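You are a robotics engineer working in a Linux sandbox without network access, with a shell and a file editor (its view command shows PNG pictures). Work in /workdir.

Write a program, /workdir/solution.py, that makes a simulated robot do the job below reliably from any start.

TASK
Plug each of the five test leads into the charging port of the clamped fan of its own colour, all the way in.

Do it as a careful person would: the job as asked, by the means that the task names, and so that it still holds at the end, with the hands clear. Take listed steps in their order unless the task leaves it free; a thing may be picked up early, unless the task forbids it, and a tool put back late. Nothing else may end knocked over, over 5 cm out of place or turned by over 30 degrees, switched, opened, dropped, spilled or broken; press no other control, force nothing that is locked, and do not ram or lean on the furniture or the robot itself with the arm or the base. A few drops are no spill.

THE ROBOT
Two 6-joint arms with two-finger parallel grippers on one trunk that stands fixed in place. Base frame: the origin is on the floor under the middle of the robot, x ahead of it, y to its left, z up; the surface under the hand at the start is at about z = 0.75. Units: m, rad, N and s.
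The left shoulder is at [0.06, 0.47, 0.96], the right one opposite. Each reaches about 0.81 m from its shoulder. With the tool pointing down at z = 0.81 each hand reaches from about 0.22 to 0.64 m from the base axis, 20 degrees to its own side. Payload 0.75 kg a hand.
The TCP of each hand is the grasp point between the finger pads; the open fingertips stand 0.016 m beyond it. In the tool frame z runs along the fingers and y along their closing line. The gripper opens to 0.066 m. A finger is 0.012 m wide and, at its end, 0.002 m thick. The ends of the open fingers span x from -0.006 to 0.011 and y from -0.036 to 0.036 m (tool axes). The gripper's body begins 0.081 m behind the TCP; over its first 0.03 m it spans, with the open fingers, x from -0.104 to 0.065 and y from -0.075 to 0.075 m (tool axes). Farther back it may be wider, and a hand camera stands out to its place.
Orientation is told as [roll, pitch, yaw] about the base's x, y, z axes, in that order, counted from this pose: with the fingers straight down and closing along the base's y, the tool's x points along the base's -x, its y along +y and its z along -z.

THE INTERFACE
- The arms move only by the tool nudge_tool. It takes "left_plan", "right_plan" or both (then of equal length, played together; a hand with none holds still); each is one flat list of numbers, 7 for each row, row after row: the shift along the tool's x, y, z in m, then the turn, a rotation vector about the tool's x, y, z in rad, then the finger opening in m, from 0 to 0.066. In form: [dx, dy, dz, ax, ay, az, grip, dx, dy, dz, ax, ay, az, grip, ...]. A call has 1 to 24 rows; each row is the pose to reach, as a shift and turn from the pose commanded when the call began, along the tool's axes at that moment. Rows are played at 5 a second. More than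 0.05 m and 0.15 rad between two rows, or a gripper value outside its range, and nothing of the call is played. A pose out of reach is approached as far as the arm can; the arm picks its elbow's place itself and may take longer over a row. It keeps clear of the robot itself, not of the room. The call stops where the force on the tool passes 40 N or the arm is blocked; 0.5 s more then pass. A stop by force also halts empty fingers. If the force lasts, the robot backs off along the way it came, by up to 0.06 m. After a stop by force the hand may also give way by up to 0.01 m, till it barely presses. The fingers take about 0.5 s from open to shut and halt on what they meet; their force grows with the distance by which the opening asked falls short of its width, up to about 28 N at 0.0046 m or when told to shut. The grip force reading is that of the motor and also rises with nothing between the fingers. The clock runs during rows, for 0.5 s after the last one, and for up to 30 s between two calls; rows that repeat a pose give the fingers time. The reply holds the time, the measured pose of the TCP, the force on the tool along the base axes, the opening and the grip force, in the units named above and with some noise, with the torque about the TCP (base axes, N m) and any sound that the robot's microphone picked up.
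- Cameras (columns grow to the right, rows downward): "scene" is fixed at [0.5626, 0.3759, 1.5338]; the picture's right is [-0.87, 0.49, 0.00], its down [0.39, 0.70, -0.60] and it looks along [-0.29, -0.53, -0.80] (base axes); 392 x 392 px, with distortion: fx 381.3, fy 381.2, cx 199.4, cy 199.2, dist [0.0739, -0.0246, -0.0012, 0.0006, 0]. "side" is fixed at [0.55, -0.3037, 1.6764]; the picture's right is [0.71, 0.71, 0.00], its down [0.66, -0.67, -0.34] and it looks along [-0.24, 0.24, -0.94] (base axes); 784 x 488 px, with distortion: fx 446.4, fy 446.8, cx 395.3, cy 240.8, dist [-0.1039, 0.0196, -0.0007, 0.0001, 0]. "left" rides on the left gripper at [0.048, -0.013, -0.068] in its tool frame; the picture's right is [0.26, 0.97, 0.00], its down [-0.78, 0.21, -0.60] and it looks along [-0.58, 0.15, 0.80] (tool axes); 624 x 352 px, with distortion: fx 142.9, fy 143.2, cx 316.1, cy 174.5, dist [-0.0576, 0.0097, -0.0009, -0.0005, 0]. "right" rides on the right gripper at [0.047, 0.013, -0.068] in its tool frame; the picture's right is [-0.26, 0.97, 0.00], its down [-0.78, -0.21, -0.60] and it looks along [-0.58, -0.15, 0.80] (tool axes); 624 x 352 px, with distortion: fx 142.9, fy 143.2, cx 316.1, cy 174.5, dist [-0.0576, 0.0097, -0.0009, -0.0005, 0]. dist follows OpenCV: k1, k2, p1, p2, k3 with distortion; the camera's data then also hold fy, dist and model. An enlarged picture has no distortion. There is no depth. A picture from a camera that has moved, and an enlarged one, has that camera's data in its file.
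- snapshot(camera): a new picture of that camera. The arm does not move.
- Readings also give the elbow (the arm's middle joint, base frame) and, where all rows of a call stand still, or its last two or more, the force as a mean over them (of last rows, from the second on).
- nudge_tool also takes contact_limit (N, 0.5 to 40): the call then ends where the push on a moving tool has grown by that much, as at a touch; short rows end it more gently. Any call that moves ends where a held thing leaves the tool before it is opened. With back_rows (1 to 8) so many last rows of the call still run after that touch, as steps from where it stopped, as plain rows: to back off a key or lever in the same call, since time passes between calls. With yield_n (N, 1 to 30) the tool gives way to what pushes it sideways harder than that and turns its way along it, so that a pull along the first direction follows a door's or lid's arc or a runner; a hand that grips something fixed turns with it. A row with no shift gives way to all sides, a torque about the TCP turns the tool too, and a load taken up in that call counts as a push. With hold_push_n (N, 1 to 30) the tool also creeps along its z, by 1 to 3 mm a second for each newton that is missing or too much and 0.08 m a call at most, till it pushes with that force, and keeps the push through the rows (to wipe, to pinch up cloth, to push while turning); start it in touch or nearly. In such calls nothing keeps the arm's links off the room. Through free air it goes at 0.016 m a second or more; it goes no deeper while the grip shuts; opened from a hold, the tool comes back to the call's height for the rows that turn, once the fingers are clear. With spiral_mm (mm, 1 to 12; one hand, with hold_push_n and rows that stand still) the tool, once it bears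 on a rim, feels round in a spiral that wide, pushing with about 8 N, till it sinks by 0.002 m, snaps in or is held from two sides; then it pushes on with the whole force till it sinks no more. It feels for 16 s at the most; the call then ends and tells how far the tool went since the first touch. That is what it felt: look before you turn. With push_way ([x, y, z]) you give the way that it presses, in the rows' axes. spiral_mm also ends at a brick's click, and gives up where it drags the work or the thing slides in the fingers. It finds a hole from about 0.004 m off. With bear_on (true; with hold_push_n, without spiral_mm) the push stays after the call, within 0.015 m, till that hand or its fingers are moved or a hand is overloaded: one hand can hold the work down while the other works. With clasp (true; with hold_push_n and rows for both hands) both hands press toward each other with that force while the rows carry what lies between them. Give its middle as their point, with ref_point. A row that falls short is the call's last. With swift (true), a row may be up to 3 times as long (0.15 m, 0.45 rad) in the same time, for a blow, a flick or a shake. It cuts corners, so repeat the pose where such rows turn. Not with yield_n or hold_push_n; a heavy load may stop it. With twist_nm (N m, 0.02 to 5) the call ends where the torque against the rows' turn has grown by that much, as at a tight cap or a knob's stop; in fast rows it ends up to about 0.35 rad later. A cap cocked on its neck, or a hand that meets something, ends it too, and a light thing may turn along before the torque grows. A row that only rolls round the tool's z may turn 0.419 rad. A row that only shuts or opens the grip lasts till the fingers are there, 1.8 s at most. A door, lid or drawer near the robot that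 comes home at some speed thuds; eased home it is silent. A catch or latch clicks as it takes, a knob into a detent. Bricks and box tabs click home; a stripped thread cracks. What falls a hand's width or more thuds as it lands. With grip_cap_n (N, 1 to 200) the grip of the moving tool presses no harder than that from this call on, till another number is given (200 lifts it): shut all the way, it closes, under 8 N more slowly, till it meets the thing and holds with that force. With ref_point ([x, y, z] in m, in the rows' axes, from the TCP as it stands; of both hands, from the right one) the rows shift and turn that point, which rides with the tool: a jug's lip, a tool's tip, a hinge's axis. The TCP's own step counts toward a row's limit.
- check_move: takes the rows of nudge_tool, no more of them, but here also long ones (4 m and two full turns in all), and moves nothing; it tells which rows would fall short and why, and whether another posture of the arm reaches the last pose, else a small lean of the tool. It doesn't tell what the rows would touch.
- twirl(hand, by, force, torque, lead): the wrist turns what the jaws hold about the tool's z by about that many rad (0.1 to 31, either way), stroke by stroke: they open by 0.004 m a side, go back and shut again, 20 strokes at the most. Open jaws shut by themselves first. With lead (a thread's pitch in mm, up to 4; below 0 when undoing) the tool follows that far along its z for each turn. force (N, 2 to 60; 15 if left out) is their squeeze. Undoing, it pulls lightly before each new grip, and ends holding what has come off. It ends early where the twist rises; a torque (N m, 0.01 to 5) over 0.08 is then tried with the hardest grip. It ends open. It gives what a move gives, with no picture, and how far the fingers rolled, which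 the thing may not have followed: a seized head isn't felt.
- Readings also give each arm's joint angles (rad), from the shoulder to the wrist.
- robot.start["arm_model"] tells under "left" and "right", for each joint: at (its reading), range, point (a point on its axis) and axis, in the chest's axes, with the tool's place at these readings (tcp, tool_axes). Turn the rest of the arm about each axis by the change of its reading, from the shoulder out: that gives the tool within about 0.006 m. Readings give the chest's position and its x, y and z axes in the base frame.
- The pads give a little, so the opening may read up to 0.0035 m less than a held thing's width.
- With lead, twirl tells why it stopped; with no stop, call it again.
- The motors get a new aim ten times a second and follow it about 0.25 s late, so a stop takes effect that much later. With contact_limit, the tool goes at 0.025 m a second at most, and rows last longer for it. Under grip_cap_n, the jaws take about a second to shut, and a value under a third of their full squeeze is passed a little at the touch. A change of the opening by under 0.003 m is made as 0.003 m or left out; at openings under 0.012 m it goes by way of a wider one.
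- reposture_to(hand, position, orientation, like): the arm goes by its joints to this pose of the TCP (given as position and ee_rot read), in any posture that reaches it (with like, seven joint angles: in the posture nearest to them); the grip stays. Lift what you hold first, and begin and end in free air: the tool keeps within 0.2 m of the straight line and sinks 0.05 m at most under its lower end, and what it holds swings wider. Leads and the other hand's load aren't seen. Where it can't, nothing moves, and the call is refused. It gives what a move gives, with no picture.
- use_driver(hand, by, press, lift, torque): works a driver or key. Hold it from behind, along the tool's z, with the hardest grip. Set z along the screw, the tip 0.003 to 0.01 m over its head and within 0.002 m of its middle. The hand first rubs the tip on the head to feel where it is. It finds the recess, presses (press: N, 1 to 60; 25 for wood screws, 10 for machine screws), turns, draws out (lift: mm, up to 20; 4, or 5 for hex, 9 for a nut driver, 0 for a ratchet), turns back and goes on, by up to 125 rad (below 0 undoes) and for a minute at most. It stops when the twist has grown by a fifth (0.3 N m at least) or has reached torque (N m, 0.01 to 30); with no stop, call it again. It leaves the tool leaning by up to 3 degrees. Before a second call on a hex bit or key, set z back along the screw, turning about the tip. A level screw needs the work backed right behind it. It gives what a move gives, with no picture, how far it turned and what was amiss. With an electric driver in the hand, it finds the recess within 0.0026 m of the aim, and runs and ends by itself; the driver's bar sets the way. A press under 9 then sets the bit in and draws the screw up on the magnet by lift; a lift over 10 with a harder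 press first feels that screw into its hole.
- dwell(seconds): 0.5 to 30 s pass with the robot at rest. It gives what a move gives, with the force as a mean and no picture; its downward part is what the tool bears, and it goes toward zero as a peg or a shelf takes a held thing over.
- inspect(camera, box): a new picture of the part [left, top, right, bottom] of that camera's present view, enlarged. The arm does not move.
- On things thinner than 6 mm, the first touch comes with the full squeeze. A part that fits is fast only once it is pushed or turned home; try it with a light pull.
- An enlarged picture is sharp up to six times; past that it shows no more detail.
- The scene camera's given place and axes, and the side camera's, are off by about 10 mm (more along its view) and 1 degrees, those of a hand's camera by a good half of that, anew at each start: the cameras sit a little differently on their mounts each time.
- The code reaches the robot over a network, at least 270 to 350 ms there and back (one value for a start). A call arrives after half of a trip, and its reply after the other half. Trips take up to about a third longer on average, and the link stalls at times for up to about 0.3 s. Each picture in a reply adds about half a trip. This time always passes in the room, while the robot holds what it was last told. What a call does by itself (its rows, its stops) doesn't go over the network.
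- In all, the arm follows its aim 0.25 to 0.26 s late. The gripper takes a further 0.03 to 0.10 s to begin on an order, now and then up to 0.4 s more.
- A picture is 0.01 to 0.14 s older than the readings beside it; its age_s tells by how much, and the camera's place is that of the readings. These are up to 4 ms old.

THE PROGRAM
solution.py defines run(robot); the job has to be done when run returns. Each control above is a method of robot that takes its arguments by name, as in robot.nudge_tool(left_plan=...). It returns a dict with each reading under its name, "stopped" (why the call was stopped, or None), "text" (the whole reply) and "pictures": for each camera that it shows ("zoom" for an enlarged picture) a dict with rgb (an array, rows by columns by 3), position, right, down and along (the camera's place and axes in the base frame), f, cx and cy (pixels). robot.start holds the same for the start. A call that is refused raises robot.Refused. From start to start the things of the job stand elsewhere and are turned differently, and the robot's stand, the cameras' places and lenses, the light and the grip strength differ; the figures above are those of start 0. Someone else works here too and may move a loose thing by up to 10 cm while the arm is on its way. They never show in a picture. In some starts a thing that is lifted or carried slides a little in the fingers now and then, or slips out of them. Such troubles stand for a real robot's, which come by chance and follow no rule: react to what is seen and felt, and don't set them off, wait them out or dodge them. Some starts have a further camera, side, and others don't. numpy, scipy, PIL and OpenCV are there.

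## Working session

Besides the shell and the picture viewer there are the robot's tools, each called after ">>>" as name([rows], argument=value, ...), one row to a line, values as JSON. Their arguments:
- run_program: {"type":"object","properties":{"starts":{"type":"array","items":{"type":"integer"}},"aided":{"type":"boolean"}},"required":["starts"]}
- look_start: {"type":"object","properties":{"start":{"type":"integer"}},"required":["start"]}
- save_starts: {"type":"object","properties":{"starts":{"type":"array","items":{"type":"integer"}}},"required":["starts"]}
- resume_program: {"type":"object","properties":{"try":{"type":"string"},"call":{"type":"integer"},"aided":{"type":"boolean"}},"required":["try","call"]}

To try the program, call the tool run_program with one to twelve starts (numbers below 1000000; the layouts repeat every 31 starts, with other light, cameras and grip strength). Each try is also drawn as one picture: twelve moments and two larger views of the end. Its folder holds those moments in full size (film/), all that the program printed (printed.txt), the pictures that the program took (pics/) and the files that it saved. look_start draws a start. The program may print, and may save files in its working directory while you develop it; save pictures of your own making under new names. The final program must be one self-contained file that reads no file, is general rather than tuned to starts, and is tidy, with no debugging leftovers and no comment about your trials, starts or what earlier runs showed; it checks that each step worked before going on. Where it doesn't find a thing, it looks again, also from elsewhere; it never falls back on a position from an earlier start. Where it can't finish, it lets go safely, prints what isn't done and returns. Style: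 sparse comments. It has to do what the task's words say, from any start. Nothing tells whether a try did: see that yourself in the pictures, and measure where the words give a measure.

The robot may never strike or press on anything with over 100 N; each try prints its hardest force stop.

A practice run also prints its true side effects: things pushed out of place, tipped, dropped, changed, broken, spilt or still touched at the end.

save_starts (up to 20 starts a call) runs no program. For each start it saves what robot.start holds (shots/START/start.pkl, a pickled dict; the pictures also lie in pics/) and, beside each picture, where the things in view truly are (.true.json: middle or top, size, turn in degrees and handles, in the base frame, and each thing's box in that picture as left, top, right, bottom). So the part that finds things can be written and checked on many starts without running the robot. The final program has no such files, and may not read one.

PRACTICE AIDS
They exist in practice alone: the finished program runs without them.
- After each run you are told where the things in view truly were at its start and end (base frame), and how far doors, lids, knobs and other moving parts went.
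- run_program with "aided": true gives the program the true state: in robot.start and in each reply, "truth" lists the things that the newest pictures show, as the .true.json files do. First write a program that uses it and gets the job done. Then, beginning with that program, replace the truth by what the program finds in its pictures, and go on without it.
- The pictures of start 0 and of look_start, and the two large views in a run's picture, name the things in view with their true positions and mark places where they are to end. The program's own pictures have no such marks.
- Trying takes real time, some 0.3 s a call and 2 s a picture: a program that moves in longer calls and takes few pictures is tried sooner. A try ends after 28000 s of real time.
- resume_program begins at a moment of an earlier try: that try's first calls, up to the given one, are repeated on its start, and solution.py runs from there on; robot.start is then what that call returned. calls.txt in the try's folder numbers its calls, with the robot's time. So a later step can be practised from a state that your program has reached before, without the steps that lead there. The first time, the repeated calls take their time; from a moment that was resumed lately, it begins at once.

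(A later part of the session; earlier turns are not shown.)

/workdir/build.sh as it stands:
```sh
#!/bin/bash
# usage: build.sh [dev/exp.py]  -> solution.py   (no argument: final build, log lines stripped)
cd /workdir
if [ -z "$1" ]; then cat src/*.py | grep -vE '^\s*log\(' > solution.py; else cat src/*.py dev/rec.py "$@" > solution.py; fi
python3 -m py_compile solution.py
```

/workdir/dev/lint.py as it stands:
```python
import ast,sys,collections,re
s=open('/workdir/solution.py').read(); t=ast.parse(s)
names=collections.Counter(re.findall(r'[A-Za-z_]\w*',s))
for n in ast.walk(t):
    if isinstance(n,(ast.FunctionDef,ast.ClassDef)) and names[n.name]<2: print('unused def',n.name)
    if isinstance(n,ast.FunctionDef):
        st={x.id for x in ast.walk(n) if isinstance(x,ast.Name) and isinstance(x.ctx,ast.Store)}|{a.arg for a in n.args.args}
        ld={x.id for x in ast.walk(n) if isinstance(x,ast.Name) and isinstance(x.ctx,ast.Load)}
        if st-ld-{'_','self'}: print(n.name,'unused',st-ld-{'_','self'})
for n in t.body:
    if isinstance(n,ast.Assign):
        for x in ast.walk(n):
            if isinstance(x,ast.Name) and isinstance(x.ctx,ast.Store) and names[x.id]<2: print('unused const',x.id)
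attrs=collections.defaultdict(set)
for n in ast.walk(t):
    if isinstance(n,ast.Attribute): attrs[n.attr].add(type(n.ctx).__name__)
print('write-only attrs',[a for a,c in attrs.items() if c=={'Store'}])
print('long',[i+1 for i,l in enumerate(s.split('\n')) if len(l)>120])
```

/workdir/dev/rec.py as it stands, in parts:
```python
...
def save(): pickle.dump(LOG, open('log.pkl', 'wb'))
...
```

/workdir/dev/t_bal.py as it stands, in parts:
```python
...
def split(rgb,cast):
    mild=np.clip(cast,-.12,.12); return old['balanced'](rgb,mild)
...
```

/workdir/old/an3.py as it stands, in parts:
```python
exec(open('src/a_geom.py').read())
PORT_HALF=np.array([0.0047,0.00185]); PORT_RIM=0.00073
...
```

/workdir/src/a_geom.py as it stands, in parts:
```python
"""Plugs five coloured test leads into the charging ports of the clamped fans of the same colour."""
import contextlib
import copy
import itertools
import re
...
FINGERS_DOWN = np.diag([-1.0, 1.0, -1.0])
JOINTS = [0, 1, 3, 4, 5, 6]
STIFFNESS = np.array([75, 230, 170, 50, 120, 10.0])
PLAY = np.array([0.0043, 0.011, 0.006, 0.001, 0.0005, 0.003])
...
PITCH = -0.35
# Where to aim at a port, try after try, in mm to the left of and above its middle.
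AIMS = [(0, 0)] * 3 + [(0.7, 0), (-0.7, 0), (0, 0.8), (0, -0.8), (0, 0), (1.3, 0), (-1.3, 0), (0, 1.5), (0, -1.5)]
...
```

```bash
cd /workdir && cat src/e_plug.py src/f_find.py
```

```text
# ---------------------------------------------------------------- plugs
# A plug's frame lies in the middle of its metal end, x pointing out of it, z across its flat side.

def plug_at(rotation, middle):
    return pose(rotation, middle) @ pose(position=-PLUG_MIDDLE)


def lying_at(x, y, yaw=0.0):
    """The pose, in the fixture's frame, of a plug flat on the table with its middle at this place."""
    return plug_at(turn(yaw * Z), (x, y, LYING))


def levelled(plug, share):
    """A plug's pose with only this share of its tilt."""
    roll, pitch, yaw = Rotation.from_matrix(plug[:3, :3]).as_euler("xyz")
    rotation = Rotation.from_euler("xyz", [np.clip(share * roll, -0.7, 0.7), share * pitch, yaw])
    return plug_at(rotation.as_matrix(), apply(plug, PLUG_MIDDLE))


def plug_parts():
    """Corners of the body, the metal tip and the strain relief."""
    signs = grid((-1, 1), (-1, 1), (-1, 1))
    octant = np.array([v for v in itertools.product(range(5), repeat=3) if sum(v) == 4])
    rounded = BODY / 2 - BODY_ROUND + BODY_ROUND * octant / np.linalg.norm(octant, axis=1)[:, None]
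    body = (signs[:, None] * rounded).reshape(-1, 3) + PLUG_MIDDLE
    section = signs[:4] * (Y + Z)
    tip = np.vstack([section * TIP / 2 - TIP[0] * X, section * TIP / 2 - TIP_CHAMFER[0] * X,
                     section * (TIP / 2 - TIP_CHAMFER)])
    angles = np.arange(16) * np.pi / 8
    ring = np.c_[np.zeros(16), np.cos(angles), np.sin(angles)]
    relief = np.vstack([ring * 0.003, ring * 0.00225 - RELIEF * X]) - (TIP[0] + BODY[0]) * X
    return body, tip, relief


def plug_edges(view, T, spacing):
    """Points of the visible outline of a plug at pose T in the camera's frame, and their normals in the picture."""
    parts = plug_parts()
    body, _, relief = (uv[hull(uv)] for uv in (view.project(apply(T, corners)) for corners in parts))
    edges = []
    for corners, cover in zip(parts, (relief, body, None)):
        weights, normals = outline(view, apply(T, corners), spacing)
        points = weights @ corners
        if cover is None:
            keep = weights[:, :16].any(1) & weights[:, 16:].any(1)
        else:
            keep = depth_in(cover, view.project(apply(T, points))) < -0.0004 * view.f[0] / T[2, 3]
        edges.append(np.c_[points, normals][keep])
    return np.hsplit(np.vstack(edges), [3])


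def clear_of(shapes, uv, margin):
    clear = np.ones(uv.shape[:-1], bool)
    for shape in shapes:
        clear &= depth_in(shape, uv) < -margin
    return clear


def colour_mask(view, colour):
    return likeness(tones(view.rgb, np.median(view.rgb[..., 1])), colour)


def search_plug(view, T, trials, blockers, colour, blur=0.2):
    """Of the trial twists of a plug about its middle, the one whose outline best fits the edges and the colour."""
    scale = view.f[0] / T[2, 3] / 1000
    image = cv2.GaussianBlur(np.dstack([np.sqrt(view.rgb), colour_mask(view, colour)]), (0, 0), blur * scale + 0.4)
    points, normals = plug_edges(view, T, 3.5 * blur * scale)
    turned = (points - PLUG_MIDDLE) @ Rotation.from_rotvec(trials[:, 3:]).as_matrix().transpose(0, 2, 1)
    uv = view.project(apply(T, turned + trials[:, None, :3] + PLUG_MIDDLE))
    gap = (1.75 * blur * scale + 0.5) * normals
    step = view.sample(uv - gap, image) - view.sample(uv + gap, image)
    score = np.minimum(np.linalg.norm(step[..., :3], axis=2), 2.0) + 2 * step[..., 3]
    usable = view.holds(uv, 2) & clear_of(blockers, uv, 0.2 * scale)
    best = trials[np.where(usable, score, 1.0).mean(1).argmax()]
    return T @ pose(position=PLUG_MIDDLE) @ twist(best) @ pose(position=-PLUG_MIDDLE)


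def fit_plug(view, T, expected, sigma, blockers):
    """Fits a plug's outline, starting at T. Poses are in the camera's frame; sigma is in the plug's.

    Returns the pose and the share of the outline that was found."""
    image = cv2.GaussianBlur(np.sqrt(view.rgb), (0, 0), 0.8)
    scale = view.f[0] / T[2, 3] / 1000
    middle = pose(position=PLUG_MIDDLE)
    x = difference(np.eye(4), inverse(expected @ middle) @ T @ middle)
    for reach in np.array([0.7, 0.5, 0.3, 0.2]) * scale + 1:
        points, normals = plug_edges(view, T, 0.2 * scale + 1)
        uv = view.project(apply(T, points))
        usable = view.holds(uv, reach) & clear_of(blockers, uv, 0.2 * scale)
        if usable.sum() < 20:
            return T, 0.0
        points, normals, uv = points[usable], normals[usable], uv[usable]
        offsets, values = profiles(view, image, uv, normals, round(reach))
        shift, strength = peaks(offsets, np.linalg.norm(np.gradient(values, axis=1), axis=2))
        found = uv + shift[:, None] * normals
        trust = np.clip(strength / 0.2, 0, 1)

        def residuals(x):
            uv = view.project(apply(expected @ middle @ twist(x), points - PLUG_MIDDLE))
            return ((uv - found) * normals).sum(1) * trust / 2

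        x, _ = fit(residuals, x, 0, sigma, 3, soft=max(0.35, reach / 10))
        T = expected @ middle @ twist(x) @ inverse(middle)
    return T, float(np.mean((np.abs(residuals(x)) < 0.5 * trust) & (trust > 0.4)))


def finger_shapes(view, mount, signs=(-1, 1)):
    shapes = [view.project(apply(inverse(mount), finger(view.width, sign, 0.055))) for sign in signs]
    return [uv[hull(uv)] for uv in shapes]


def plug_in_hand(view, mount, expected, colour):
    """The held plug's pose in the tool's frame, and the share of its outline that was found."""
    blockers = finger_shapes(view, mount, [np.sign(mount[1, 3])])
    T, sigma = inverse(mount) @ expected, [0.004, 0.0003, 0.002, 0.02, 0.15, 0.02]
    best, best_share = fit_plug(view, T, T, sigma, blockers)
    margin = 0.03
    for pitches in np.split(span(0.7, 0.1), 3):
        trials = grid(span(0.0105, 0.0007), [0], span(0.0045, 0.0009), [0], pitches, [0])
        found, share = fit_plug(view, search_plug(view, T, trials, blockers, colour), T, sigma, blockers)
        if share > best_share + margin:
            best, best_share, margin = found, share, 0.0
    return mount @ best, best_share


def plug_in_port(view, camera, mount, home, colour):
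    """The pose of a plug that is in its port, straight or askew, and the share of its outline that was found."""
    fingers, expected = finger_shapes(view, mount), inverse(camera) @ home
    straight = grid(span(0.0035, 0.0005) - 0.002, span(0.001, 0.0005), [0], [0], [0], [0])
    T = search_plug(view, expected, straight, fingers, colour)
    T, share = fit_plug(view, T, expected, [0.003, 0.0005, 0.0003, 0.02, 0.03, 0.02], fingers)
    if share < 0.6:
        askew = grid(span(0.0035, 0.0007) - 0.002, span(0.001, 0.001), [0], [0], span(0.2, 0.05), span(0.25, 0.025))
        askew[:, :3] += np.cross(askew[:, 3:], PLUG_MIDDLE)
        other = search_plug(view, expected, askew, fingers, colour)
        other, other_share = fit_plug(view, other, other, [0.003, 0.001, 0.001, 0.05, 0.05, 0.05], fingers)
        if other_share > share + 0.15:
            T, share = other, other_share
    return camera @ T, share


def body_colours(view, T):
    """How much of a plug's body has each colour. Glare counts for the tint that shows around it."""
    uv = view.project(apply(T, plug_parts()[0]))
    inside = cv2.fillConvexPoly(np.zeros(view.rgb.shape[:2], np.uint8), np.round(uv[hull(uv)]).astype(np.int32), 1)
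    tone = tones(view.rgb[inside > 0], np.median(view.rgb[..., 1]))
    shares = {colour: likeness(tone, colour).sum() / (len(tone) + 1) for colour in COLOURS}
    tint = max(TINTED, key=shares.get)
    glare = shares["white"] * np.clip((shares[tint] - 0.05) / 0.15, 0, 1)
    shares[tint] += glare
    shares["white"] -= glare
    return shares


def plug_on_table(view, camera, mount, guess, colour):
    """A loose plug's pose near the guess, and the share of its outline that was found.

    It may lie flat, be propped on a cord, or be held tilted by its own."""
    fingers, fits = finger_shapes(view, mount), []
    x, y, _ = apply(guess, PLUG_MIDDLE)
    rests = [(0, 0, [0]), (0, 0, [0.004, 0.01])]
    for roll, pitch in itertools.product((0, 0.5, -0.5, 1, -1), (0, 0.35, 0.7)):
        if roll or pitch:
            rests.append((roll, pitch, 0.002 * abs(roll) + 0.014 * pitch + np.array([0, 0.005])))
    for roll, pitch, heights in rests:
        flat = len(heights) == 1
        tilt = Rotation.from_euler("xyz", [roll, pitch, 0]).as_matrix()
        coarse = grid(span(0.014, 0.002), span(0.014, 0.002), heights, [0], [0], span(0.45, 0.15))
        coarse = np.hstack([coarse[:, :3] @ tilt, coarse[:, 3:] @ tilt])
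        fine = grid(span(0.003, 0.00075), span(0.0015, 0.00075), span(0 if flat else 0.002, 0.002), [0], [0],
                    span(0.12, 0.06))
        sigma = [0.003, 0.003, 0.0005, 0.02, 0.02, 0.1] if flat else [0.003, 0.003, 0.003, 0.15, 0.12, 0.1]
        for end in (0, np.pi):
            T = inverse(camera) @ plug_at(turn((heading(guess) + end) * Z) @ tilt, (x, y, LYING))
            T = search_plug(view, search_plug(view, T, coarse, fingers, colour, 0.5), fine, fingers, colour)
            for _ in range(1 if flat else 2):
                T, share = fit_plug(view, T, T, sigma, fingers)
            if flat or apply(camera @ T, PLUG_MIDDLE)[2] > LYING - 0.002:
                share *= min(1.0, 3 * body_colours(view, T)[colour] ** 2)
                fits.append((share - (0 if flat else 0.05), len(fits), T))
        if max(fits)[0] > 0.8:
            break
    share, _, T = max(fits)
    return camera @ T, share


# ---------------------------------------------------------------- colours and overviews

def tones(rgb, level):
    """Logarithmic redness, blueness and brightness against the given level."""
    red, green, blue = np.moveaxis(np.log(rgb + 10), -1, 0)
    return np.stack([red - green, blue - green, green - np.log(level + 10)], -1)


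def colour_cast(view, mount):
    """A camera's surplus of red, green and blue: roughly by the grey fingers, then by the green mat."""
    rgb, uv = cv2.blur(view.rgb, (3, 3)), np.indices(view.size).T
    grey = np.median(rgb[~clear_of(finger_shapes(view, mount), uv, -8)], 0) + 1
    rough = np.log(grey / grey[1]) - FINGER_TINT
    red, blue, bright = np.moveaxis(tones(balanced(rgb, rough), np.median(rgb[..., 1])), -1, 0)
    mat = (red + blue < -0.15) & (red < -0.04) & (blue < 0.03) & (bright > -0.3)
    if mat.mean() < 0.05:
        return rough
    return rough + [np.median(red[mat]) - MAT[0], 0, np.median(blue[mat]) - MAT[1]]


def balanced(rgb, cast):
    """The picture without its cast. An overexposed channel is taken to be as bright as any other."""
    plain = rgb * np.exp(-cast)
    overexposed = np.clip((rgb - 240) / 12, 0, 1)
    return np.clip(plain + overexposed * (plain.max(-1, keepdims=True) - plain), 0, 255).astype(np.float32)


def likeness(tone, colour):
    low, high = COLOURS[colour]
    inside = np.minimum(tone - low, high - tone) / [0.08, 0.08, 0.25]
    return np.clip(inside + 0.5, 0, 1).prod(-1).astype(np.float32)


def top_view(view, camera, xs, ys, height):
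    """The picture laid onto a level plane (rows along x), and the pixel that each point came from."""
    points = np.stack(np.broadcast_arrays(xs[:, None], ys, height), -1)
    seen = apply(inverse(camera), points)
    uv = view.project(seen)
    uv[seen[..., 2] < 0.3 * np.linalg.norm(seen, axis=-1)] = -9
    return view.sample(uv), uv


def find_fans(view, camera, mount, least):
    """The fans' colours from right to left and their ports' rough places; None if one scores below `least`."""
    step = 0.003
    xs, ys = np.arange(0.22, 0.72, step), np.arange(-0.42, 0.42, step)
    rgb, uv = top_view(view, camera, xs, ys, TABLE + PORT_HEIGHT + HANDLE[2] / 2)
    tone = tones(rgb, np.median(view.rgb[:view.size[1] // 3, :, 1]))
    visible = view.holds(uv) & clear_of(finger_shapes(view, mount), uv, 0)
    maps = []
    for colour in COLOURS:
        like = likeness(tone, colour) * visible
        handle = cv2.blur(like, (8, 13), anchor=(4, 0))
        ahead = np.maximum(cv2.blur(like, (8, 6), anchor=(4, 5)), 1.5 * cv2.blur(like, (8, 24), anchor=(4, 23)))
        flanks = (np.roll(handle, 13, 1) + np.roll(handle, -13, 1)) / 2
        maps.append(np.maximum(handle - 0.5 * np.roll(ahead, 4, 0) - 0.5 * flanks, 0))
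    maps = np.array(maps)
    near = np.array([cv2.dilate(m, np.ones((3, 3), np.uint8)) for m in maps])
    best = (0.0,)
    for scale, yaw in itertools.product(np.arange(0.8, 1.25, 0.06), np.arange(-0.36, 0.37, 0.06)):
        gap = np.array([-np.sin(yaw), np.cos(yaw)]) * scale * PORT_PITCH / step
        places = np.round(np.outer(np.arange(-2, 3), gap)).astype(int)
        stack = np.array([np.roll(near, -place, (1, 2)) for place in places])
        total = stack.max(0).sum(0) + stack.max(1).sum(0)
        middle = np.unravel_index(total.argmax(), total.shape)
        table = stack[:, :, middle[0], middle[1]]
        order = linear_sum_assignment(-table)[1]
        if table[range(5), order].sum() > best[0]:
            best = (table[range(5), order].sum(), table[range(5), order].min(), order, places + middle)
    if best[0] == 0 or best[1] < least:
        return None
    ports = []
    for index, (row, column) in zip(*best[2:]):
        rows, columns = np.indices(maps[index].shape)
        weights = maps[index] ** 6 * (np.hypot(rows - row, columns - column) < 6)
        ports.append([np.average(xs[rows], weights=weights), np.average(ys[columns], weights=weights),
                      TABLE + PORT_HEIGHT])
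    return [list(COLOURS)[index] for index in best[2]], np.array(ports)


class TableMap:
    """The table in front of the fans, from above, in the fixture's frame."""

    STEP = 0.0015

    def __init__(self, view, camera, mount, filled):
        self.xs, self.ys = np.arange(-0.21, 0.1, self.STEP), np.arange(-0.36, 0.36, self.STEP)
        height = 0.005 - PORT_HEIGHT
        rgb, uv = top_view(view, camera, self.xs, self.ys, height)
        points = np.stack(np.broadcast_arrays(self.xs[:, None], self.ys, height), -1)
        rays = points - camera[:3, 3]
        at_face = camera[:3, 3] - rays * camera[0, 3] / np.maximum(rays[..., :1], 1e-3)
        behind_fans = (points[..., 0] > 0) & (at_face[..., 2] > -0.019) & (np.abs(at_face[..., 1]) < 0.24)
        in_box = (points[..., 0] > GROMMET[0] - 0.003) & (np.abs(points[..., 1]) < 0.23)
        in_tool = rays @ camera[:3, :3] @ mount[:3, :3].T
        edge = FINGERTIP + 0.008 * X - mount[:3, 3]
        behind_hand = in_tool[..., 0] * edge[2] < in_tool[..., 2] * edge[0]
        steep = -rays[..., 2] > 0.55 * np.linalg.norm(rays, axis=-1)
        self.seen = view.holds(uv) & steep & ~(behind_fans | in_box | behind_hand)
        at_ports = camera[:3, 3] - rays * camera[2, 3] / rays[..., 2:]
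        for index in filled:
            self.seen &= (at_ports[..., 0] < -0.027) | (np.abs(at_ports[..., 1] - (index - 2) * PORT_PITCH) > 0.01)
        work = self.seen & (points[..., 0] > -0.12) & (np.abs(points[..., 1]) < 0.25)
        level = np.median(rgb[work, 1]) if work.any() else 128
        tone = tones(rgb, level)
        self.like = {colour: likeness(tone, colour) * self.seen for colour in COLOURS}
        table = cv2.medianBlur(rgb[..., 1].astype(np.uint8), 31)
        bright, not_green = tones(rgb, table)[..., 2] - 0.06, tone[..., :2].max(-1) + 0.13
        glare = np.clip(np.minimum(bright, not_green) / 0.08, 0, 1) * self.seen
        self.light = np.max([glare] + [self.like[colour] for colour in TINTED], 0)

    def shapes(self, mask, count):
        """Patches of a plug's shape, best first, as (score, row, column, yaw)."""
        yaws, scores = np.arange(-8, 8) * np.pi / 16, []
        for yaw in yaws:
            body, *flanks = (cv2.filter2D(mask, -1, self.strip(yaw, 0.011, half, offset))
                             for offset, half in ((0, 0.0052), (-0.0125, 0.003), (0.0125, 0.003)))
            scores.append(body - 0.5 * np.max(flanks, 0) - 0.5 * np.mean(flanks, 0))
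        score, best = np.max(scores, 0) - 0.25 * (self.xs[:, None] < -0.14), np.argmax(scores, 0)
        for _ in range(count):
            row, column = np.unravel_index(score.argmax(), score.shape)
            if score[row, column] > 0.3:
                yield score[row, column], row, column, yaws[best[row, column]]
            cv2.circle(score, (int(column), int(row)), 14, 0, -1)

    def strip(self, yaw, length, width, offset=0.0):
        xs, ys = np.mgrid[-14:15, -14:15] * self.STEP
        along, across = xs * np.cos(yaw) + ys * np.sin(yaw), ys * np.cos(yaw) - xs * np.sin(yaw)
        inside = (np.abs(along) < length) & (np.abs(across - offset) < width)
        return inside / inside.sum()

    def plugs(self, colours):
        """Likely plugs of these colours, as (score, colour, pose); a plug's direction may be reversed.

        Glare can turn a coloured plug white, so white counts a little for the other light colours too."""
        if "black" in colours:
            for score, row, column, yaw in self.shapes(self.like["black"], 4):
                yield score, "black", lying_at(self.xs[row], self.ys[column], yaw)
        for score, row, column, yaw in self.shapes(self.light, 7):
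            white, *tints = (cv2.filter2D(self.like[colour], -1, self.strip(yaw, 0.015, 0.008))[row, column]
                             for colour in ("white", *TINTED))
            signs = np.r_[0.065 * white, np.add(tints, 0.02 * white)] / (sum(tints) + 0.06 * white + 0.005)
            for colour, sign in zip(("white", *TINTED), signs):
                if colour in colours:
                    yield score * np.sqrt(np.clip(sign, 0, 1)), colour, lying_at(self.xs[row], self.ys[column], yaw)

    def cords(self):
        """How much of each colour (rows) leaves each grommet (columns)."""
        rows = (self.xs > GROMMET[0] - 0.04) & (self.xs < GROMMET[0] - 0.008)
        return np.array([[self.like[colour][rows][:, np.abs(self.ys - grommet(index)[1]) < 0.008].max(1).mean()
                          for index in range(5)] for colour in COLOURS])


def grommet(index):
    return GROMMET + (index - 2) * PORT_PITCH * Y
```

```bash
cd /workdir && python3 - <<'E'
from dev.ed import *
sub('a_geom.py','''"""Plugs five coloured test leads into the charging ports of the clamped fans of the same colour."""''','''"""Plugs five coloured test leads into the charging ports of the clamped fans of the same colour.

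Each arm first calibrates itself on its own fingers and on the row of ports. The plugs are then taken one by one,
measured in the fingers, pushed until they snap, and checked by eye; at the end all five are checked once more."""''')
sub('a_geom.py','''JOINTS = [0, 1, 3, 4, 5, 6]
STIFFNESS''','''
# The robot. Stiffness (N m per rad) and play (rad) are given for each joint that moves.
JOINTS = [0, 1, 3, 4, 5, 6]
STIFFNESS''')
sub('a_geom.py','# Where to aim at a port, try after try, in mm to the left of and above its middle.','# Where to aim at a port, push after push, in mm to the left of and above its middle.')
E
./build.sh && python3 dev/lint.py; wc -l solution.py; sed -n 1,50p solution.py; grep -n "log\b\|print\|open(" solution.py
```

```text
unused def run
write-only attrs []
long []
1527 solution.py
"""Plugs five coloured test leads into the charging ports of the clamped fans of the same colour.

Each arm first calibrates itself on its own fingers and on the row of ports. The plugs are then taken one by one,
measured in the fingers, pushed until they snap, and checked by eye; at the end all five are checked once more."""
import contextlib
import copy
import itertools
import re

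import cv2
import numpy as np
from scipy.optimize import linear_sum_assignment
from scipy.spatial.transform import Rotation

X, Y, Z = np.eye(3)
FINGERS_DOWN = np.diag([-1.0, 1.0, -1.0])

# The robot. Stiffness (N m per rad) and play (rad) are given for each joint that moves.
JOINTS = [0, 1, 3, 4, 5, 6]
STIFFNESS = np.array([75, 230, 170, 50, 120, 10.0])
PLAY = np.array([0.0043, 0.011, 0.006, 0.001, 0.0005, 0.003])
WRIST_DRIFT = 0.00126
OPEN, RELEASE = 0.066, 0.028
REACH = 0.975
FINGERTIP = np.array([0.0025, 0, 0.016])
CAMERA_CORNER, PEDESTAL = (0.065, 0, -0.081), (0.182, 0.838)
PALM = [(x, y, -0.081) for x in np.linspace(-0.104, 0.065, 12) for y in np.linspace(-0.075, 0.075, 11)]
TABLE, CLEAR_HEIGHT = 0.75, 0.88
PITCH = -0.35
# Where to aim at a port, push after push, in mm to the left of and above its middle.
AIMS = [(0, 0)] * 3 + [(0.7, 0), (-0.7, 0), (0, 0.8), (0, -0.8), (0, 0), (1.3, 0), (-1.3, 0), (0, 1.5), (0, -1.5)]

# Sizes of the equipment.
PORT_HALF, PORT_RIM = np.array([0.0048, 0.00185]), 0.00073
PORT_HEIGHT, PORT_PITCH = 0.0665, 0.08
MOUTH, ENTERED = 0.0003, 0.003
HANDLE = np.array([0.1, 0.042, 0.032])
TIP, TIP_CHAMFER = np.array([0.0065, 0.0083, 0.0026]), np.array([0.00186, 0.00084, 0.00084])
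BODY, BODY_ROUND = np.array([0.024, 0.0125, 0.0085]), 0.002
RELIEF = 0.007
PLUG_MIDDLE = -(TIP[0] + BODY[0] / 2) * X
LYING = BODY[2] / 2 - PORT_HEIGHT
GROMMET, CORD = np.array([0.05, 0.02, -0.0585]), 0.225
SPOT_X = -0.056

# The redness and blueness of the mat and the fingers; each colour's lowest and highest redness, blueness, brightness.
MAT, FINGER_TINT = (-0.23, -0.125), np.array([-0.05, 0, -0.02])
COLOURS = {"pink": [(0.1, -0.17, -0.7), (1.5, 0.17, 3)],
           "yellow": [(-0.07, -4, -0.6), (0.7, -0.28, 3)],
           "blue": [(-1.5, 0.11, -0.45), (-0.07, 1.5, 3)],
458:        inner = np.log(cv2.blur(flat ** 2, (odd(1.8 * a), odd(1.5 * b))) ** 0.5 + 12)
460:        level = np.log(cv2.blur(flat, (odd(1.8 * a), odd(0.6 * rim))) + 12)
461:        upright = np.log(cv2.blur(flat, (odd(0.6 * rim), odd(1.5 * b))) + 12)
744:    red, green, blue = np.moveaxis(np.log(rgb + 10), -1, 0)
745:    return np.stack([red - green, blue - green, green - np.log(level + 10)], -1)
752:    rough = np.log(grey / grey[1]) - FINGER_TINT
1485:            print(f"{colour} lead: {trouble}")
1521:        print("Stopped:", trouble)
1527:    print("Not plugged in: " + ", ".join(missing) if missing else "All five leads are plugged in.")
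```

>>> run_program(starts=[20,21,22,23,24,25,26,27,28,29,30], aided=false)

```text
start 20: the program ran to its end; ended at 471 s after 320 calls; force stops 0; side effects: none; picture: runs/048_start20/film.png
truly, at the start (base frame, m): black test lead middle [0.312, 0.183, 0.753]; black plug middle [0.332, 0.16, 0.754], turned -92.0 degrees; pink test lead middle [0.304, 0.102, 0.753]; pink plug middle [0.307, 0.079, 0.754], turned -92.0 degrees; white test lead middle [0.31, 0.017, 0.753]; white plug middle [0.328, -0.012, 0.754], turned -95.0 degrees; blue test lead middle [0.304, -0.077, 0.753]; blue plug middle [0.31, -0.112, 0.754], turned -87.0 degrees; yellow test lead middle [0.301, -0.133, 0.753]; yellow plug middle [0.296, -0.146, 0.754], turned -85.0 degrees
truly, at the end (base frame, m): black test lead middle [0.319, 0.134, 0.788]; black plug middle [0.341, 0.08, 0.817], turned -90.0 degrees; pink test lead middle [0.329, 0.151, 0.782]; pink plug middle [0.341, 0.16, 0.816], turned -90.0 degrees; white test lead middle [0.32, -0.027, 0.786]; white plug middle [0.341, -0.08, 0.817], turned -90.0 degrees; blue test lead middle [0.321, -0.106, 0.789]; blue plug middle [0.341, -0.16, 0.817], turned -90.0 degrees; yellow test lead middle [0.339, -0.06, 0.775]; yellow plug middle [0.341, 0.0, 0.817], turned -90.0 degrees
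All five leads are plugged in.

start 21: the program ran to its end; ended at 514 s after 324 calls; force stops 0; side effects: none; picture: runs/048_start21/film.png
truly, at the start (base frame, m): black test lead middle [0.411, 0.232, 0.753]; black plug middle [0.429, 0.211, 0.754], turned -89.0 degrees; pink test lead middle [0.401, 0.152, 0.753]; pink plug middle [0.398, 0.129, 0.754], turned -89.0 degrees; white test lead middle [0.398, 0.055, 0.753]; white plug middle [0.384, 0.018, 0.754], turned -90.0 degrees; blue test lead middle [0.412, -0.029, 0.753]; blue plug middle [0.434, -0.067, 0.754], turned -95.0 degrees; yellow test lead middle [0.402, -0.106, 0.753]; yellow plug middle [0.401, -0.148, 0.754], turned -97.0 degrees
truly, at the end (base frame, m): black test lead middle [0.42, 0.184, 0.788]; black plug middle [0.441, 0.13, 0.817], turned -90.0 degrees; pink test lead middle [0.43, 0.201, 0.783]; pink plug middle [0.441, 0.21, 0.817], turned -90.0 degrees; white test lead middle [0.421, 0.025, 0.788]; white plug middle [0.441, -0.03, 0.817], turned -90.0 degrees; blue test lead middle [0.419, -0.056, 0.786]; blue plug middle [0.441, -0.11, 0.817], turned -90.0 degrees; yellow test lead middle [0.44, -0.01, 0.774]; yellow plug middle [0.441, 0.05, 0.817], turned -90.0 degrees
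All five leads are plugged in.

start 22: the program ran to its end; ended at 488 s after 316 calls; force stops 0; side effects: none; picture: runs/048_start22/film.png
truly, at the start (base frame, m): black test lead middle [0.353, 0.24, 0.753]; black plug middle [0.349, 0.216, 0.754], turned -96.0 degrees; pink test lead middle [0.347, 0.151, 0.753]; pink plug middle [0.325, 0.119, 0.754], turned -97.0 degrees; white test lead middle [0.351, 0.077, 0.753]; white plug middle [0.345, 0.06, 0.754], turned -83.0 degrees; blue test lead middle [0.352, -0.005, 0.753]; blue plug middle [0.348, -0.027, 0.754], turned -88.0 degrees; yellow test lead middle [0.351, -0.107, 0.753]; yellow plug middle [0.348, -0.143, 0.754], turned -87.0 degrees
truly, at the end (base frame, m): black test lead middle [0.371, 0.183, 0.789]; black plug middle [0.391, 0.13, 0.817], turned -90.0 degrees; pink test lead middle [0.382, 0.201, 0.783]; pink plug middle [0.391, 0.21, 0.816], turned -90.0 degrees; white test lead middle [0.371, 0.024, 0.789]; white plug middle [0.391, -0.03, 0.817], turned -90.0 degrees; blue test lead middle [0.371, -0.056, 0.791]; blue plug middle [0.391, -0.11, 0.817], turned -90.0 degrees; yellow test lead middle [0.391, -0.01, 0.775]; yellow plug middle [0.391, 0.05, 0.817], turned -90.0 degrees
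All five leads are plugged in.

start 23: the program ran to its end; ended at 501 s after 325 calls; force stops 0; side effects: none; picture: runs/048_start23/film.png
truly, at the start (base frame, m): black test lead middle [0.401, 0.161, 0.753]; black plug middle [0.396, 0.126, 0.754], turned -83.0 degrees; pink test lead middle [0.399, 0.098, 0.753]; pink plug middle [0.388, 0.069, 0.754], turned -92.0 degrees; white test lead middle [0.414, 0.021, 0.753]; white plug middle [0.439, -0.006, 0.754], turned -95.0 degrees; blue test lead middle [0.398, -0.048, 0.753]; blue plug middle [0.376, -0.067, 0.754], turned -92.0 degrees; yellow test lead middle [0.396, -0.159, 0.753]; yellow plug middle [0.375, -0.199, 0.754], turned -87.0 degrees
truly, at the end (base frame, m): black test lead middle [0.421, 0.134, 0.789]; black plug middle [0.441, 0.08, 0.817], turned -90.0 degrees; pink test lead middle [0.43, 0.15, 0.783]; pink plug middle [0.441, 0.16, 0.817], turned -90.0 degrees; white test lead middle [0.42, -0.024, 0.789]; white plug middle [0.441, -0.08, 0.817], turned -91.0 degrees; blue test lead middle [0.422, -0.102, 0.792]; blue plug middle [0.441, -0.16, 0.817], turned -90.0 degrees; yellow test lead middle [0.44, -0.06, 0.776]; yellow plug middle [0.441, 0.0, 0.817], turned -90.0 degrees
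All five leads are plugged in.

start 24: the program ran to its end; ended at 558 s after 360 calls; force stops 0; side effects: none; picture: runs/048_start24/film.png
truly, at the start (base frame, m): black test lead middle [0.361, 0.247, 0.753]; black plug middle [0.373, 0.23, 0.754], turned -93.0 degrees; pink test lead middle [0.346, 0.154, 0.753]; pink plug middle [0.322, 0.135, 0.754], turned -83.0 degrees; white test lead middle [0.362, 0.066, 0.753]; white plug middle [0.385, 0.037, 0.754], turned -95.0 degrees; blue test lead middle [0.362, -0.026, 0.753]; blue plug middle [0.384, -0.061, 0.754], turned -95.0 degrees; yellow test lead middle [0.355, -0.109, 0.753]; yellow plug middle [0.363, -0.145, 0.754], turned -89.0 degrees
truly, at the end (base frame, m): black test lead middle [0.37, 0.183, 0.788]; black plug middle [0.391, 0.13, 0.817], turned -90.0 degrees; pink test lead middle [0.384, 0.2, 0.784]; pink plug middle [0.391, 0.21, 0.817], turned -90.0 degrees; white test lead middle [0.369, 0.024, 0.784]; white plug middle [0.391, -0.03, 0.816], turned -90.0 degrees; blue test lead middle [0.369, -0.056, 0.786]; blue plug middle [0.391, -0.11, 0.817], turned -90.0 degrees; yellow test lead middle [0.39, -0.009, 0.773]; yellow plug middle [0.391, 0.05, 0.817], turned -90.0 degrees
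All five leads are plugged in.

start 25: the program ran to its end; ended at 501 s after 326 calls; force stops 0; side effects: none; picture: runs/048_start25/film.png
truly, at the start (base frame, m): black test lead middle [0.4, 0.09, 0.753]; black plug middle [0.388, 0.066, 0.754], turned -96.0 degrees; pink test lead middle [0.4, -0.008, 0.753]; pink plug middle [0.395, -0.038, 0.754], turned -87.0 degrees; white test lead middle [0.4, -0.082, 0.753]; white plug middle [0.392, -0.111, 0.754], turned -92.0 degrees; blue test lead middle [0.397, -0.173, 0.753]; blue plug middle [0.38, -0.206, 0.754], turned -84.0 degrees; yellow test lead middle [0.403, -0.257, 0.753]; yellow plug middle [0.405, -0.295, 0.754], turned -90.0 degrees
truly, at the end (base frame, m): black test lead middle [0.421, 0.035, 0.79]; black plug middle [0.441, -0.02, 0.817], turned -90.0 degrees; pink test lead middle [0.43, 0.05, 0.784]; pink plug middle [0.441, 0.06, 0.817], turned -90.0 degrees; white test lead middle [0.421, -0.126, 0.788]; white plug middle [0.441, -0.18, 0.817], turned -90.0 degrees; blue test lead middle [0.421, -0.202, 0.791]; blue plug middle [0.441, -0.26, 0.817], turned -90.0 degrees; yellow test lead middle [0.44, -0.16, 0.774]; yellow plug middle [0.441, -0.1, 0.817], turned -90.0 degrees
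All five leads are plugged in.

start 26: the program ran to its end; ended at 502 s after 317 calls; force stops 0; side effects: none; picture: runs/048_start26/film.png
truly, at the start (base frame, m): black test lead middle [0.416, 0.236, 0.753]; black plug middle [0.441, 0.218, 0.754], turned -87.0 degrees; pink test lead middle [0.398, 0.161, 0.753]; pink plug middle [0.377, 0.139, 0.754], turned -95.0 degrees; white test lead middle [0.411, 0.057, 0.753]; white plug middle [0.433, 0.034, 0.754], turned -82.0 degrees; blue test lead middle [0.407, -0.007, 0.753]; blue plug middle [0.419, -0.034, 0.754], turned -98.0 degrees; yellow test lead middle [0.407, -0.088, 0.753]; yellow plug middle [0.418, -0.108, 0.754], turned -88.0 degrees
truly, at the end (base frame, m): black test lead middle [0.419, 0.185, 0.787]; black plug middle [0.441, 0.13, 0.817], turned -90.0 degrees; pink test lead middle [0.431, 0.201, 0.783]; pink plug middle [0.441, 0.21, 0.817], turned -90.0 degrees; white test lead middle [0.419, 0.024, 0.785]; white plug middle [0.441, -0.03, 0.817], turned -90.0 degrees; blue test lead middle [0.42, -0.057, 0.788]; blue plug middle [0.441, -0.11, 0.817], turned -90.0 degrees; yellow test lead middle [0.441, -0.009, 0.773]; yellow plug middle [0.441, 0.05, 0.817], turned -90.0 degrees
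All five leads are plugged in.

start 27: the program ran to its end; ended at 509 s after 318 calls; force stops 0; side effects: none; picture: runs/048_start27/film.png
truly, at the start (base frame, m): black test lead middle [0.356, 0.239, 0.753]; black plug middle [0.361, 0.224, 0.754], turned -85.0 degrees; pink test lead middle [0.353, 0.144, 0.753]; pink plug middle [0.355, 0.115, 0.754], turned -90.0 degrees; white test lead middle [0.356, 0.07, 0.753]; white plug middle [0.366, 0.042, 0.754], turned -95.0 degrees; blue test lead middle [0.355, -0.011, 0.753]; blue plug middle [0.361, -0.037, 0.754], turned -93.0 degrees; yellow test lead middle [0.352, -0.097, 0.753]; yellow plug middle [0.351, -0.132, 0.754], turned -97.0 degrees
truly, at the end (base frame, m): black test lead middle [0.371, 0.183, 0.789]; black plug middle [0.391, 0.13, 0.817], turned -90.0 degrees; pink test lead middle [0.379, 0.201, 0.784]; pink plug middle [0.391, 0.21, 0.817], turned -90.0 degrees; white test lead middle [0.37, 0.022, 0.787]; white plug middle [0.391, -0.03, 0.817], turned -90.0 degrees; blue test lead middle [0.371, -0.058, 0.789]; blue plug middle [0.391, -0.11, 0.817], turned -90.0 degrees; yellow test lead middle [0.391, -0.009, 0.774]; yellow plug middle [0.391, 0.05, 0.817], turned -90.0 degrees
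All five leads are plugged in.

start 28: the program ran to its end; ended at 499 s after 315 calls; force stops 0; side effects: none; picture: runs/048_start28/film.png
truly, at the start (base frame, m): black test lead middle [0.298, 0.115, 0.753]; black plug middle [0.282, 0.077, 0.754], turned -89.0 degrees; pink test lead middle [0.297, 0.043, 0.753]; pink plug middle [0.277, 0.011, 0.754], turned -89.0 degrees; white test lead middle [0.305, -0.022, 0.753]; white plug middle [0.308, -0.039, 0.754], turned -87.0 degrees; blue test lead middle [0.304, -0.113, 0.753]; blue plug middle [0.308, -0.138, 0.754], turned -89.0 degrees; yellow test lead middle [0.295, -0.192, 0.753]; yellow plug middle [0.27, -0.226, 0.754], turned -98.0 degrees
truly, at the end (base frame, m): black test lead middle [0.321, 0.086, 0.79]; black plug middle [0.341, 0.03, 0.817], turned -90.0 degrees; pink test lead middle [0.331, 0.099, 0.782]; pink plug middle [0.341, 0.11, 0.817], turned -90.0 degrees; white test lead middle [0.321, -0.078, 0.79]; white plug middle [0.341, -0.13, 0.817], turned -90.0 degrees; blue test lead middle [0.321, -0.158, 0.79]; blue plug middle [0.341, -0.21, 0.817], turned -90.0 degrees; yellow test lead middle [0.341, -0.109, 0.777]; yellow plug middle [0.341, -0.05, 0.817], turned -90.0 degrees
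All five leads are plugged in.

start 29: the program ran to its end; ended at 518 s after 329 calls; force stops 0; side effects: none; picture: runs/048_start29/film.png
truly, at the start (base frame, m): black test lead middle [0.396, 0.067, 0.753]; black plug middle [0.375, 0.031, 0.754], turned -87.0 degrees; pink test lead middle [0.397, 0.005, 0.753]; pink plug middle [0.375, -0.021, 0.754], turned -95.0 degrees; white test lead middle [0.399, -0.097, 0.753]; white plug middle [0.388, -0.132, 0.754], turned -83.0 degrees; blue test lead middle [0.406, -0.156, 0.753]; blue plug middle [0.417, -0.174, 0.754], turned -94.0 degrees; yellow test lead middle [0.411, -0.23, 0.753]; yellow plug middle [0.428, -0.251, 0.754], turned -95.0 degrees
truly, at the end (base frame, m): black test lead middle [0.421, 0.037, 0.79]; black plug middle [0.441, -0.02, 0.817], turned -90.0 degrees; pink test lead middle [0.43, 0.049, 0.782]; pink plug middle [0.441, 0.06, 0.816], turned -90.0 degrees; white test lead middle [0.421, -0.125, 0.787]; white plug middle [0.441, -0.18, 0.817], turned -90.0 degrees; blue test lead middle [0.421, -0.209, 0.787]; blue plug middle [0.441, -0.26, 0.817], turned -90.0 degrees; yellow test lead middle [0.442, -0.158, 0.773]; yellow plug middle [0.441, -0.1, 0.817], turned -90.0 degrees
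All five leads are plugged in.

start 30: the program ran to its end; ended at 456 s after 296 calls; force stops 0; side effects: none; picture: runs/048_start30/film.png
truly, at the start (base frame, m): black test lead middle [0.297, 0.143, 0.753]; black plug middle [0.273, 0.122, 0.754], turned -95.0 degrees; pink test lead middle [0.312, 0.04, 0.753]; pink plug middle [0.334, 0.012, 0.754], turned -91.0 degrees; white test lead middle [0.312, -0.046, 0.753]; white plug middle [0.336, -0.083, 0.754], turned -98.0 degrees; blue test lead middle [0.301, -0.128, 0.753]; blue plug middle [0.297, -0.163, 0.754], turned -85.0 degrees; yellow test lead middle [0.3, -0.219, 0.753]; yellow plug middle [0.287, -0.267, 0.754], turned -90.0 degrees
truly, at the end (base frame, m): black test lead middle [0.321, 0.088, 0.79]; black plug middle [0.341, 0.03, 0.817], turned -90.0 degrees; pink test lead middle [0.329, 0.103, 0.779]; pink plug middle [0.341, 0.11, 0.817], turned -90.0 degrees; white test lead middle [0.32, -0.076, 0.786]; white plug middle [0.341, -0.13, 0.817], turned -90.0 degrees; blue test lead middle [0.321, -0.155, 0.791]; blue plug middle [0.341, -0.21, 0.817], turned -90.0 degrees; yellow test lead middle [0.339, -0.11, 0.775]; yellow plug middle [0.341, -0.05, 0.817], turned -90.0 degrees
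All five leads are plugged in.
```

```bash
cd /workdir && cp solution.py old/solution_048.py && rm -rf old/src_048 && cp -r src old/src_048 && md5sum solution.py && ls runs/048_start24 && for d in runs/048_start*; do echo "$d: printed=[$(cat $d/printed.txt | tr '\n' '|')]"; done; head -20 runs/048_start24/calls.txt | cut -c1-200; for d in runs/048_start*; do echo $d $(grep -oiE "heard[^;,]*|stopped[^;]{0,40}|thud|pop" $d/calls.txt | sort | uniq -c | tr '\n' ' '); done
```

```text
ae2985e34763525ce13ddc178fa099bf  solution.py
calls.txt
film
film.png
pics
printed.txt
solution.py
runs/048_start20: printed=[All five leads are plugged in.|]
runs/048_start21: printed=[All five leads are plugged in.|]
runs/048_start22: printed=[All five leads are plugged in.|]
runs/048_start23: printed=[All five leads are plugged in.|]
runs/048_start24: printed=[All five leads are plugged in.|]
runs/048_start25: printed=[All five leads are plugged in.|]
runs/048_start26: printed=[All five leads are plugged in.|]
runs/048_start27: printed=[All five leads are plugged in.|]
runs/048_start28: printed=[All five leads are plugged in.|]
runs/048_start29: printed=[All five leads are plugged in.|]
runs/048_start30: printed=[All five leads are plugged in.|]
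1 2.8 s nudge_tool
2 5.8 s nudge_tool
3 7.2 s nudge_tool
4 8.7 s nudge_tool
5 9.0 s inspect
6 10.6 s nudge_tool
7 10.9 s inspect
8 14.3 s nudge_tool
9 14.6 s snapshot
10 17.8 s nudge_tool
11 18.1 s inspect
12 19.7 s nudge_tool
13 20.9 s nudge_tool
14 21.3 s inspect
15 21.9 s inspect
16 22.6 s inspect
17 23.3 s inspect
18 25.7 s nudge_tool
19 27.5 s nudge_tool
20 27.9 s inspect
runs/048_start20
runs/048_start21
runs/048_start22
runs/048_start23
runs/048_start24
runs/048_start25
runs/048_start26
runs/048_start27
runs/048_start28
runs/048_start29
runs/048_start30
```

View /workdir/runs/048_start24/film.png

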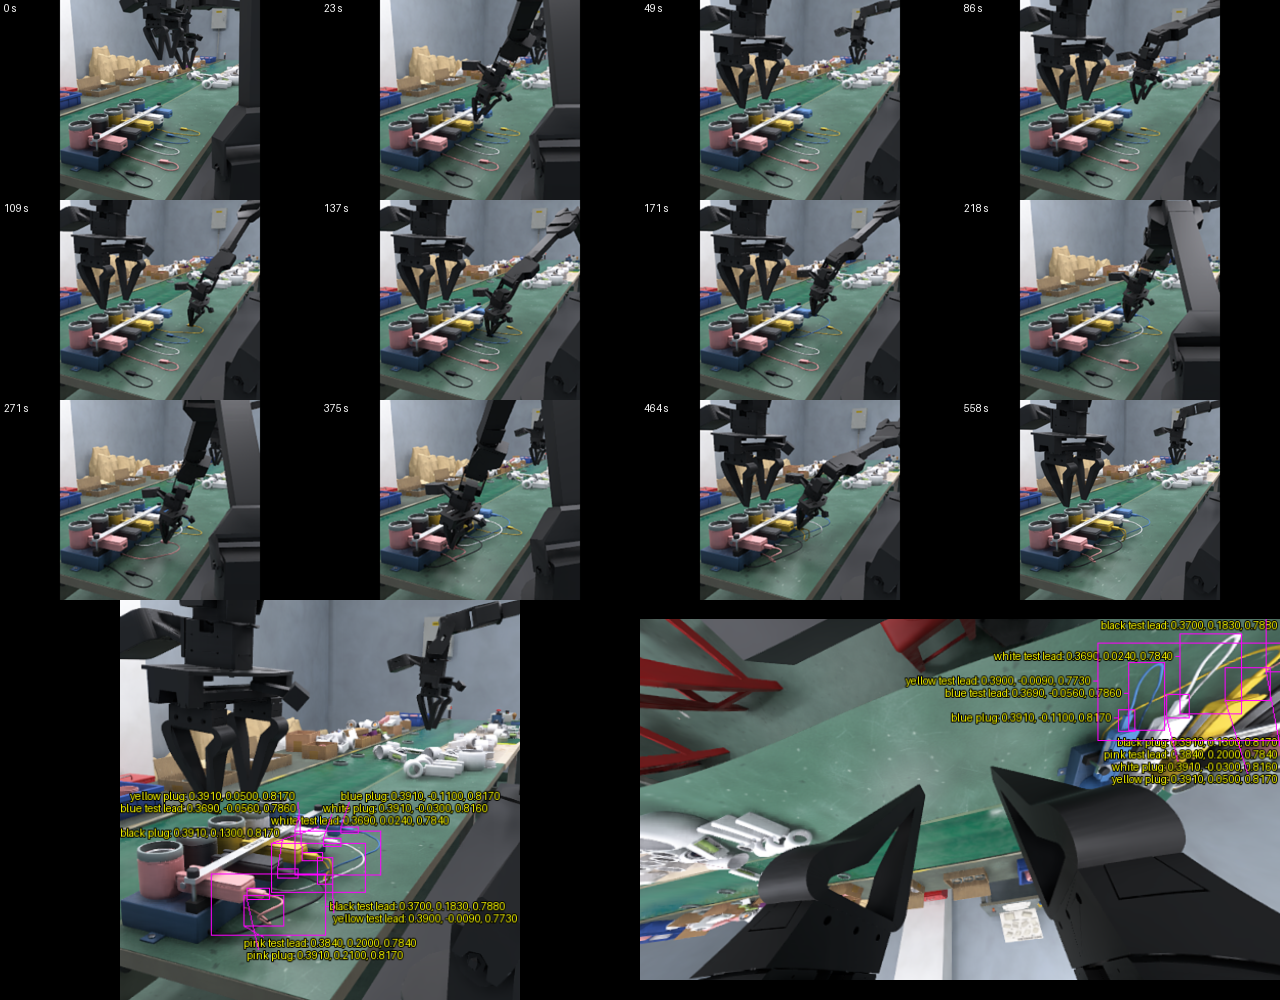

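```bash
cd /workdir && ls runs/048_start24/pics | tail -14 && python3 - <<'E'
import glob
from PIL import Image
rows=[]
for s in range(20,31):
    fs=sorted(glob.glob(f'runs/048_start{s}/pics/*zoom*.png'),key=lambda f:int(f.split('/')[-1].split('_')[0]))[-5:]
    rows.append([Image.open(f).convert('RGB').resize((312,176)) for f in fs])
W=Image.new('RGB',(312*5,176*len(rows)))
for r,row in enumerate(rows):
    for c,im in enumerate(row): W.paste(im,(c*312,r*176))
W.save('v/final_seated.png'); print(W.size)
E
```

```text
365_zoom.json
365_zoom.png
389_zoom.json
389_zoom.png
392_zoom.json
392_zoom.png
395_zoom.json
395_zoom.png
398_zoom.json
398_zoom.png
403_zoom.json
403_zoom.png
406_zoom.json
406_zoom.png
(1560, 1936)
```

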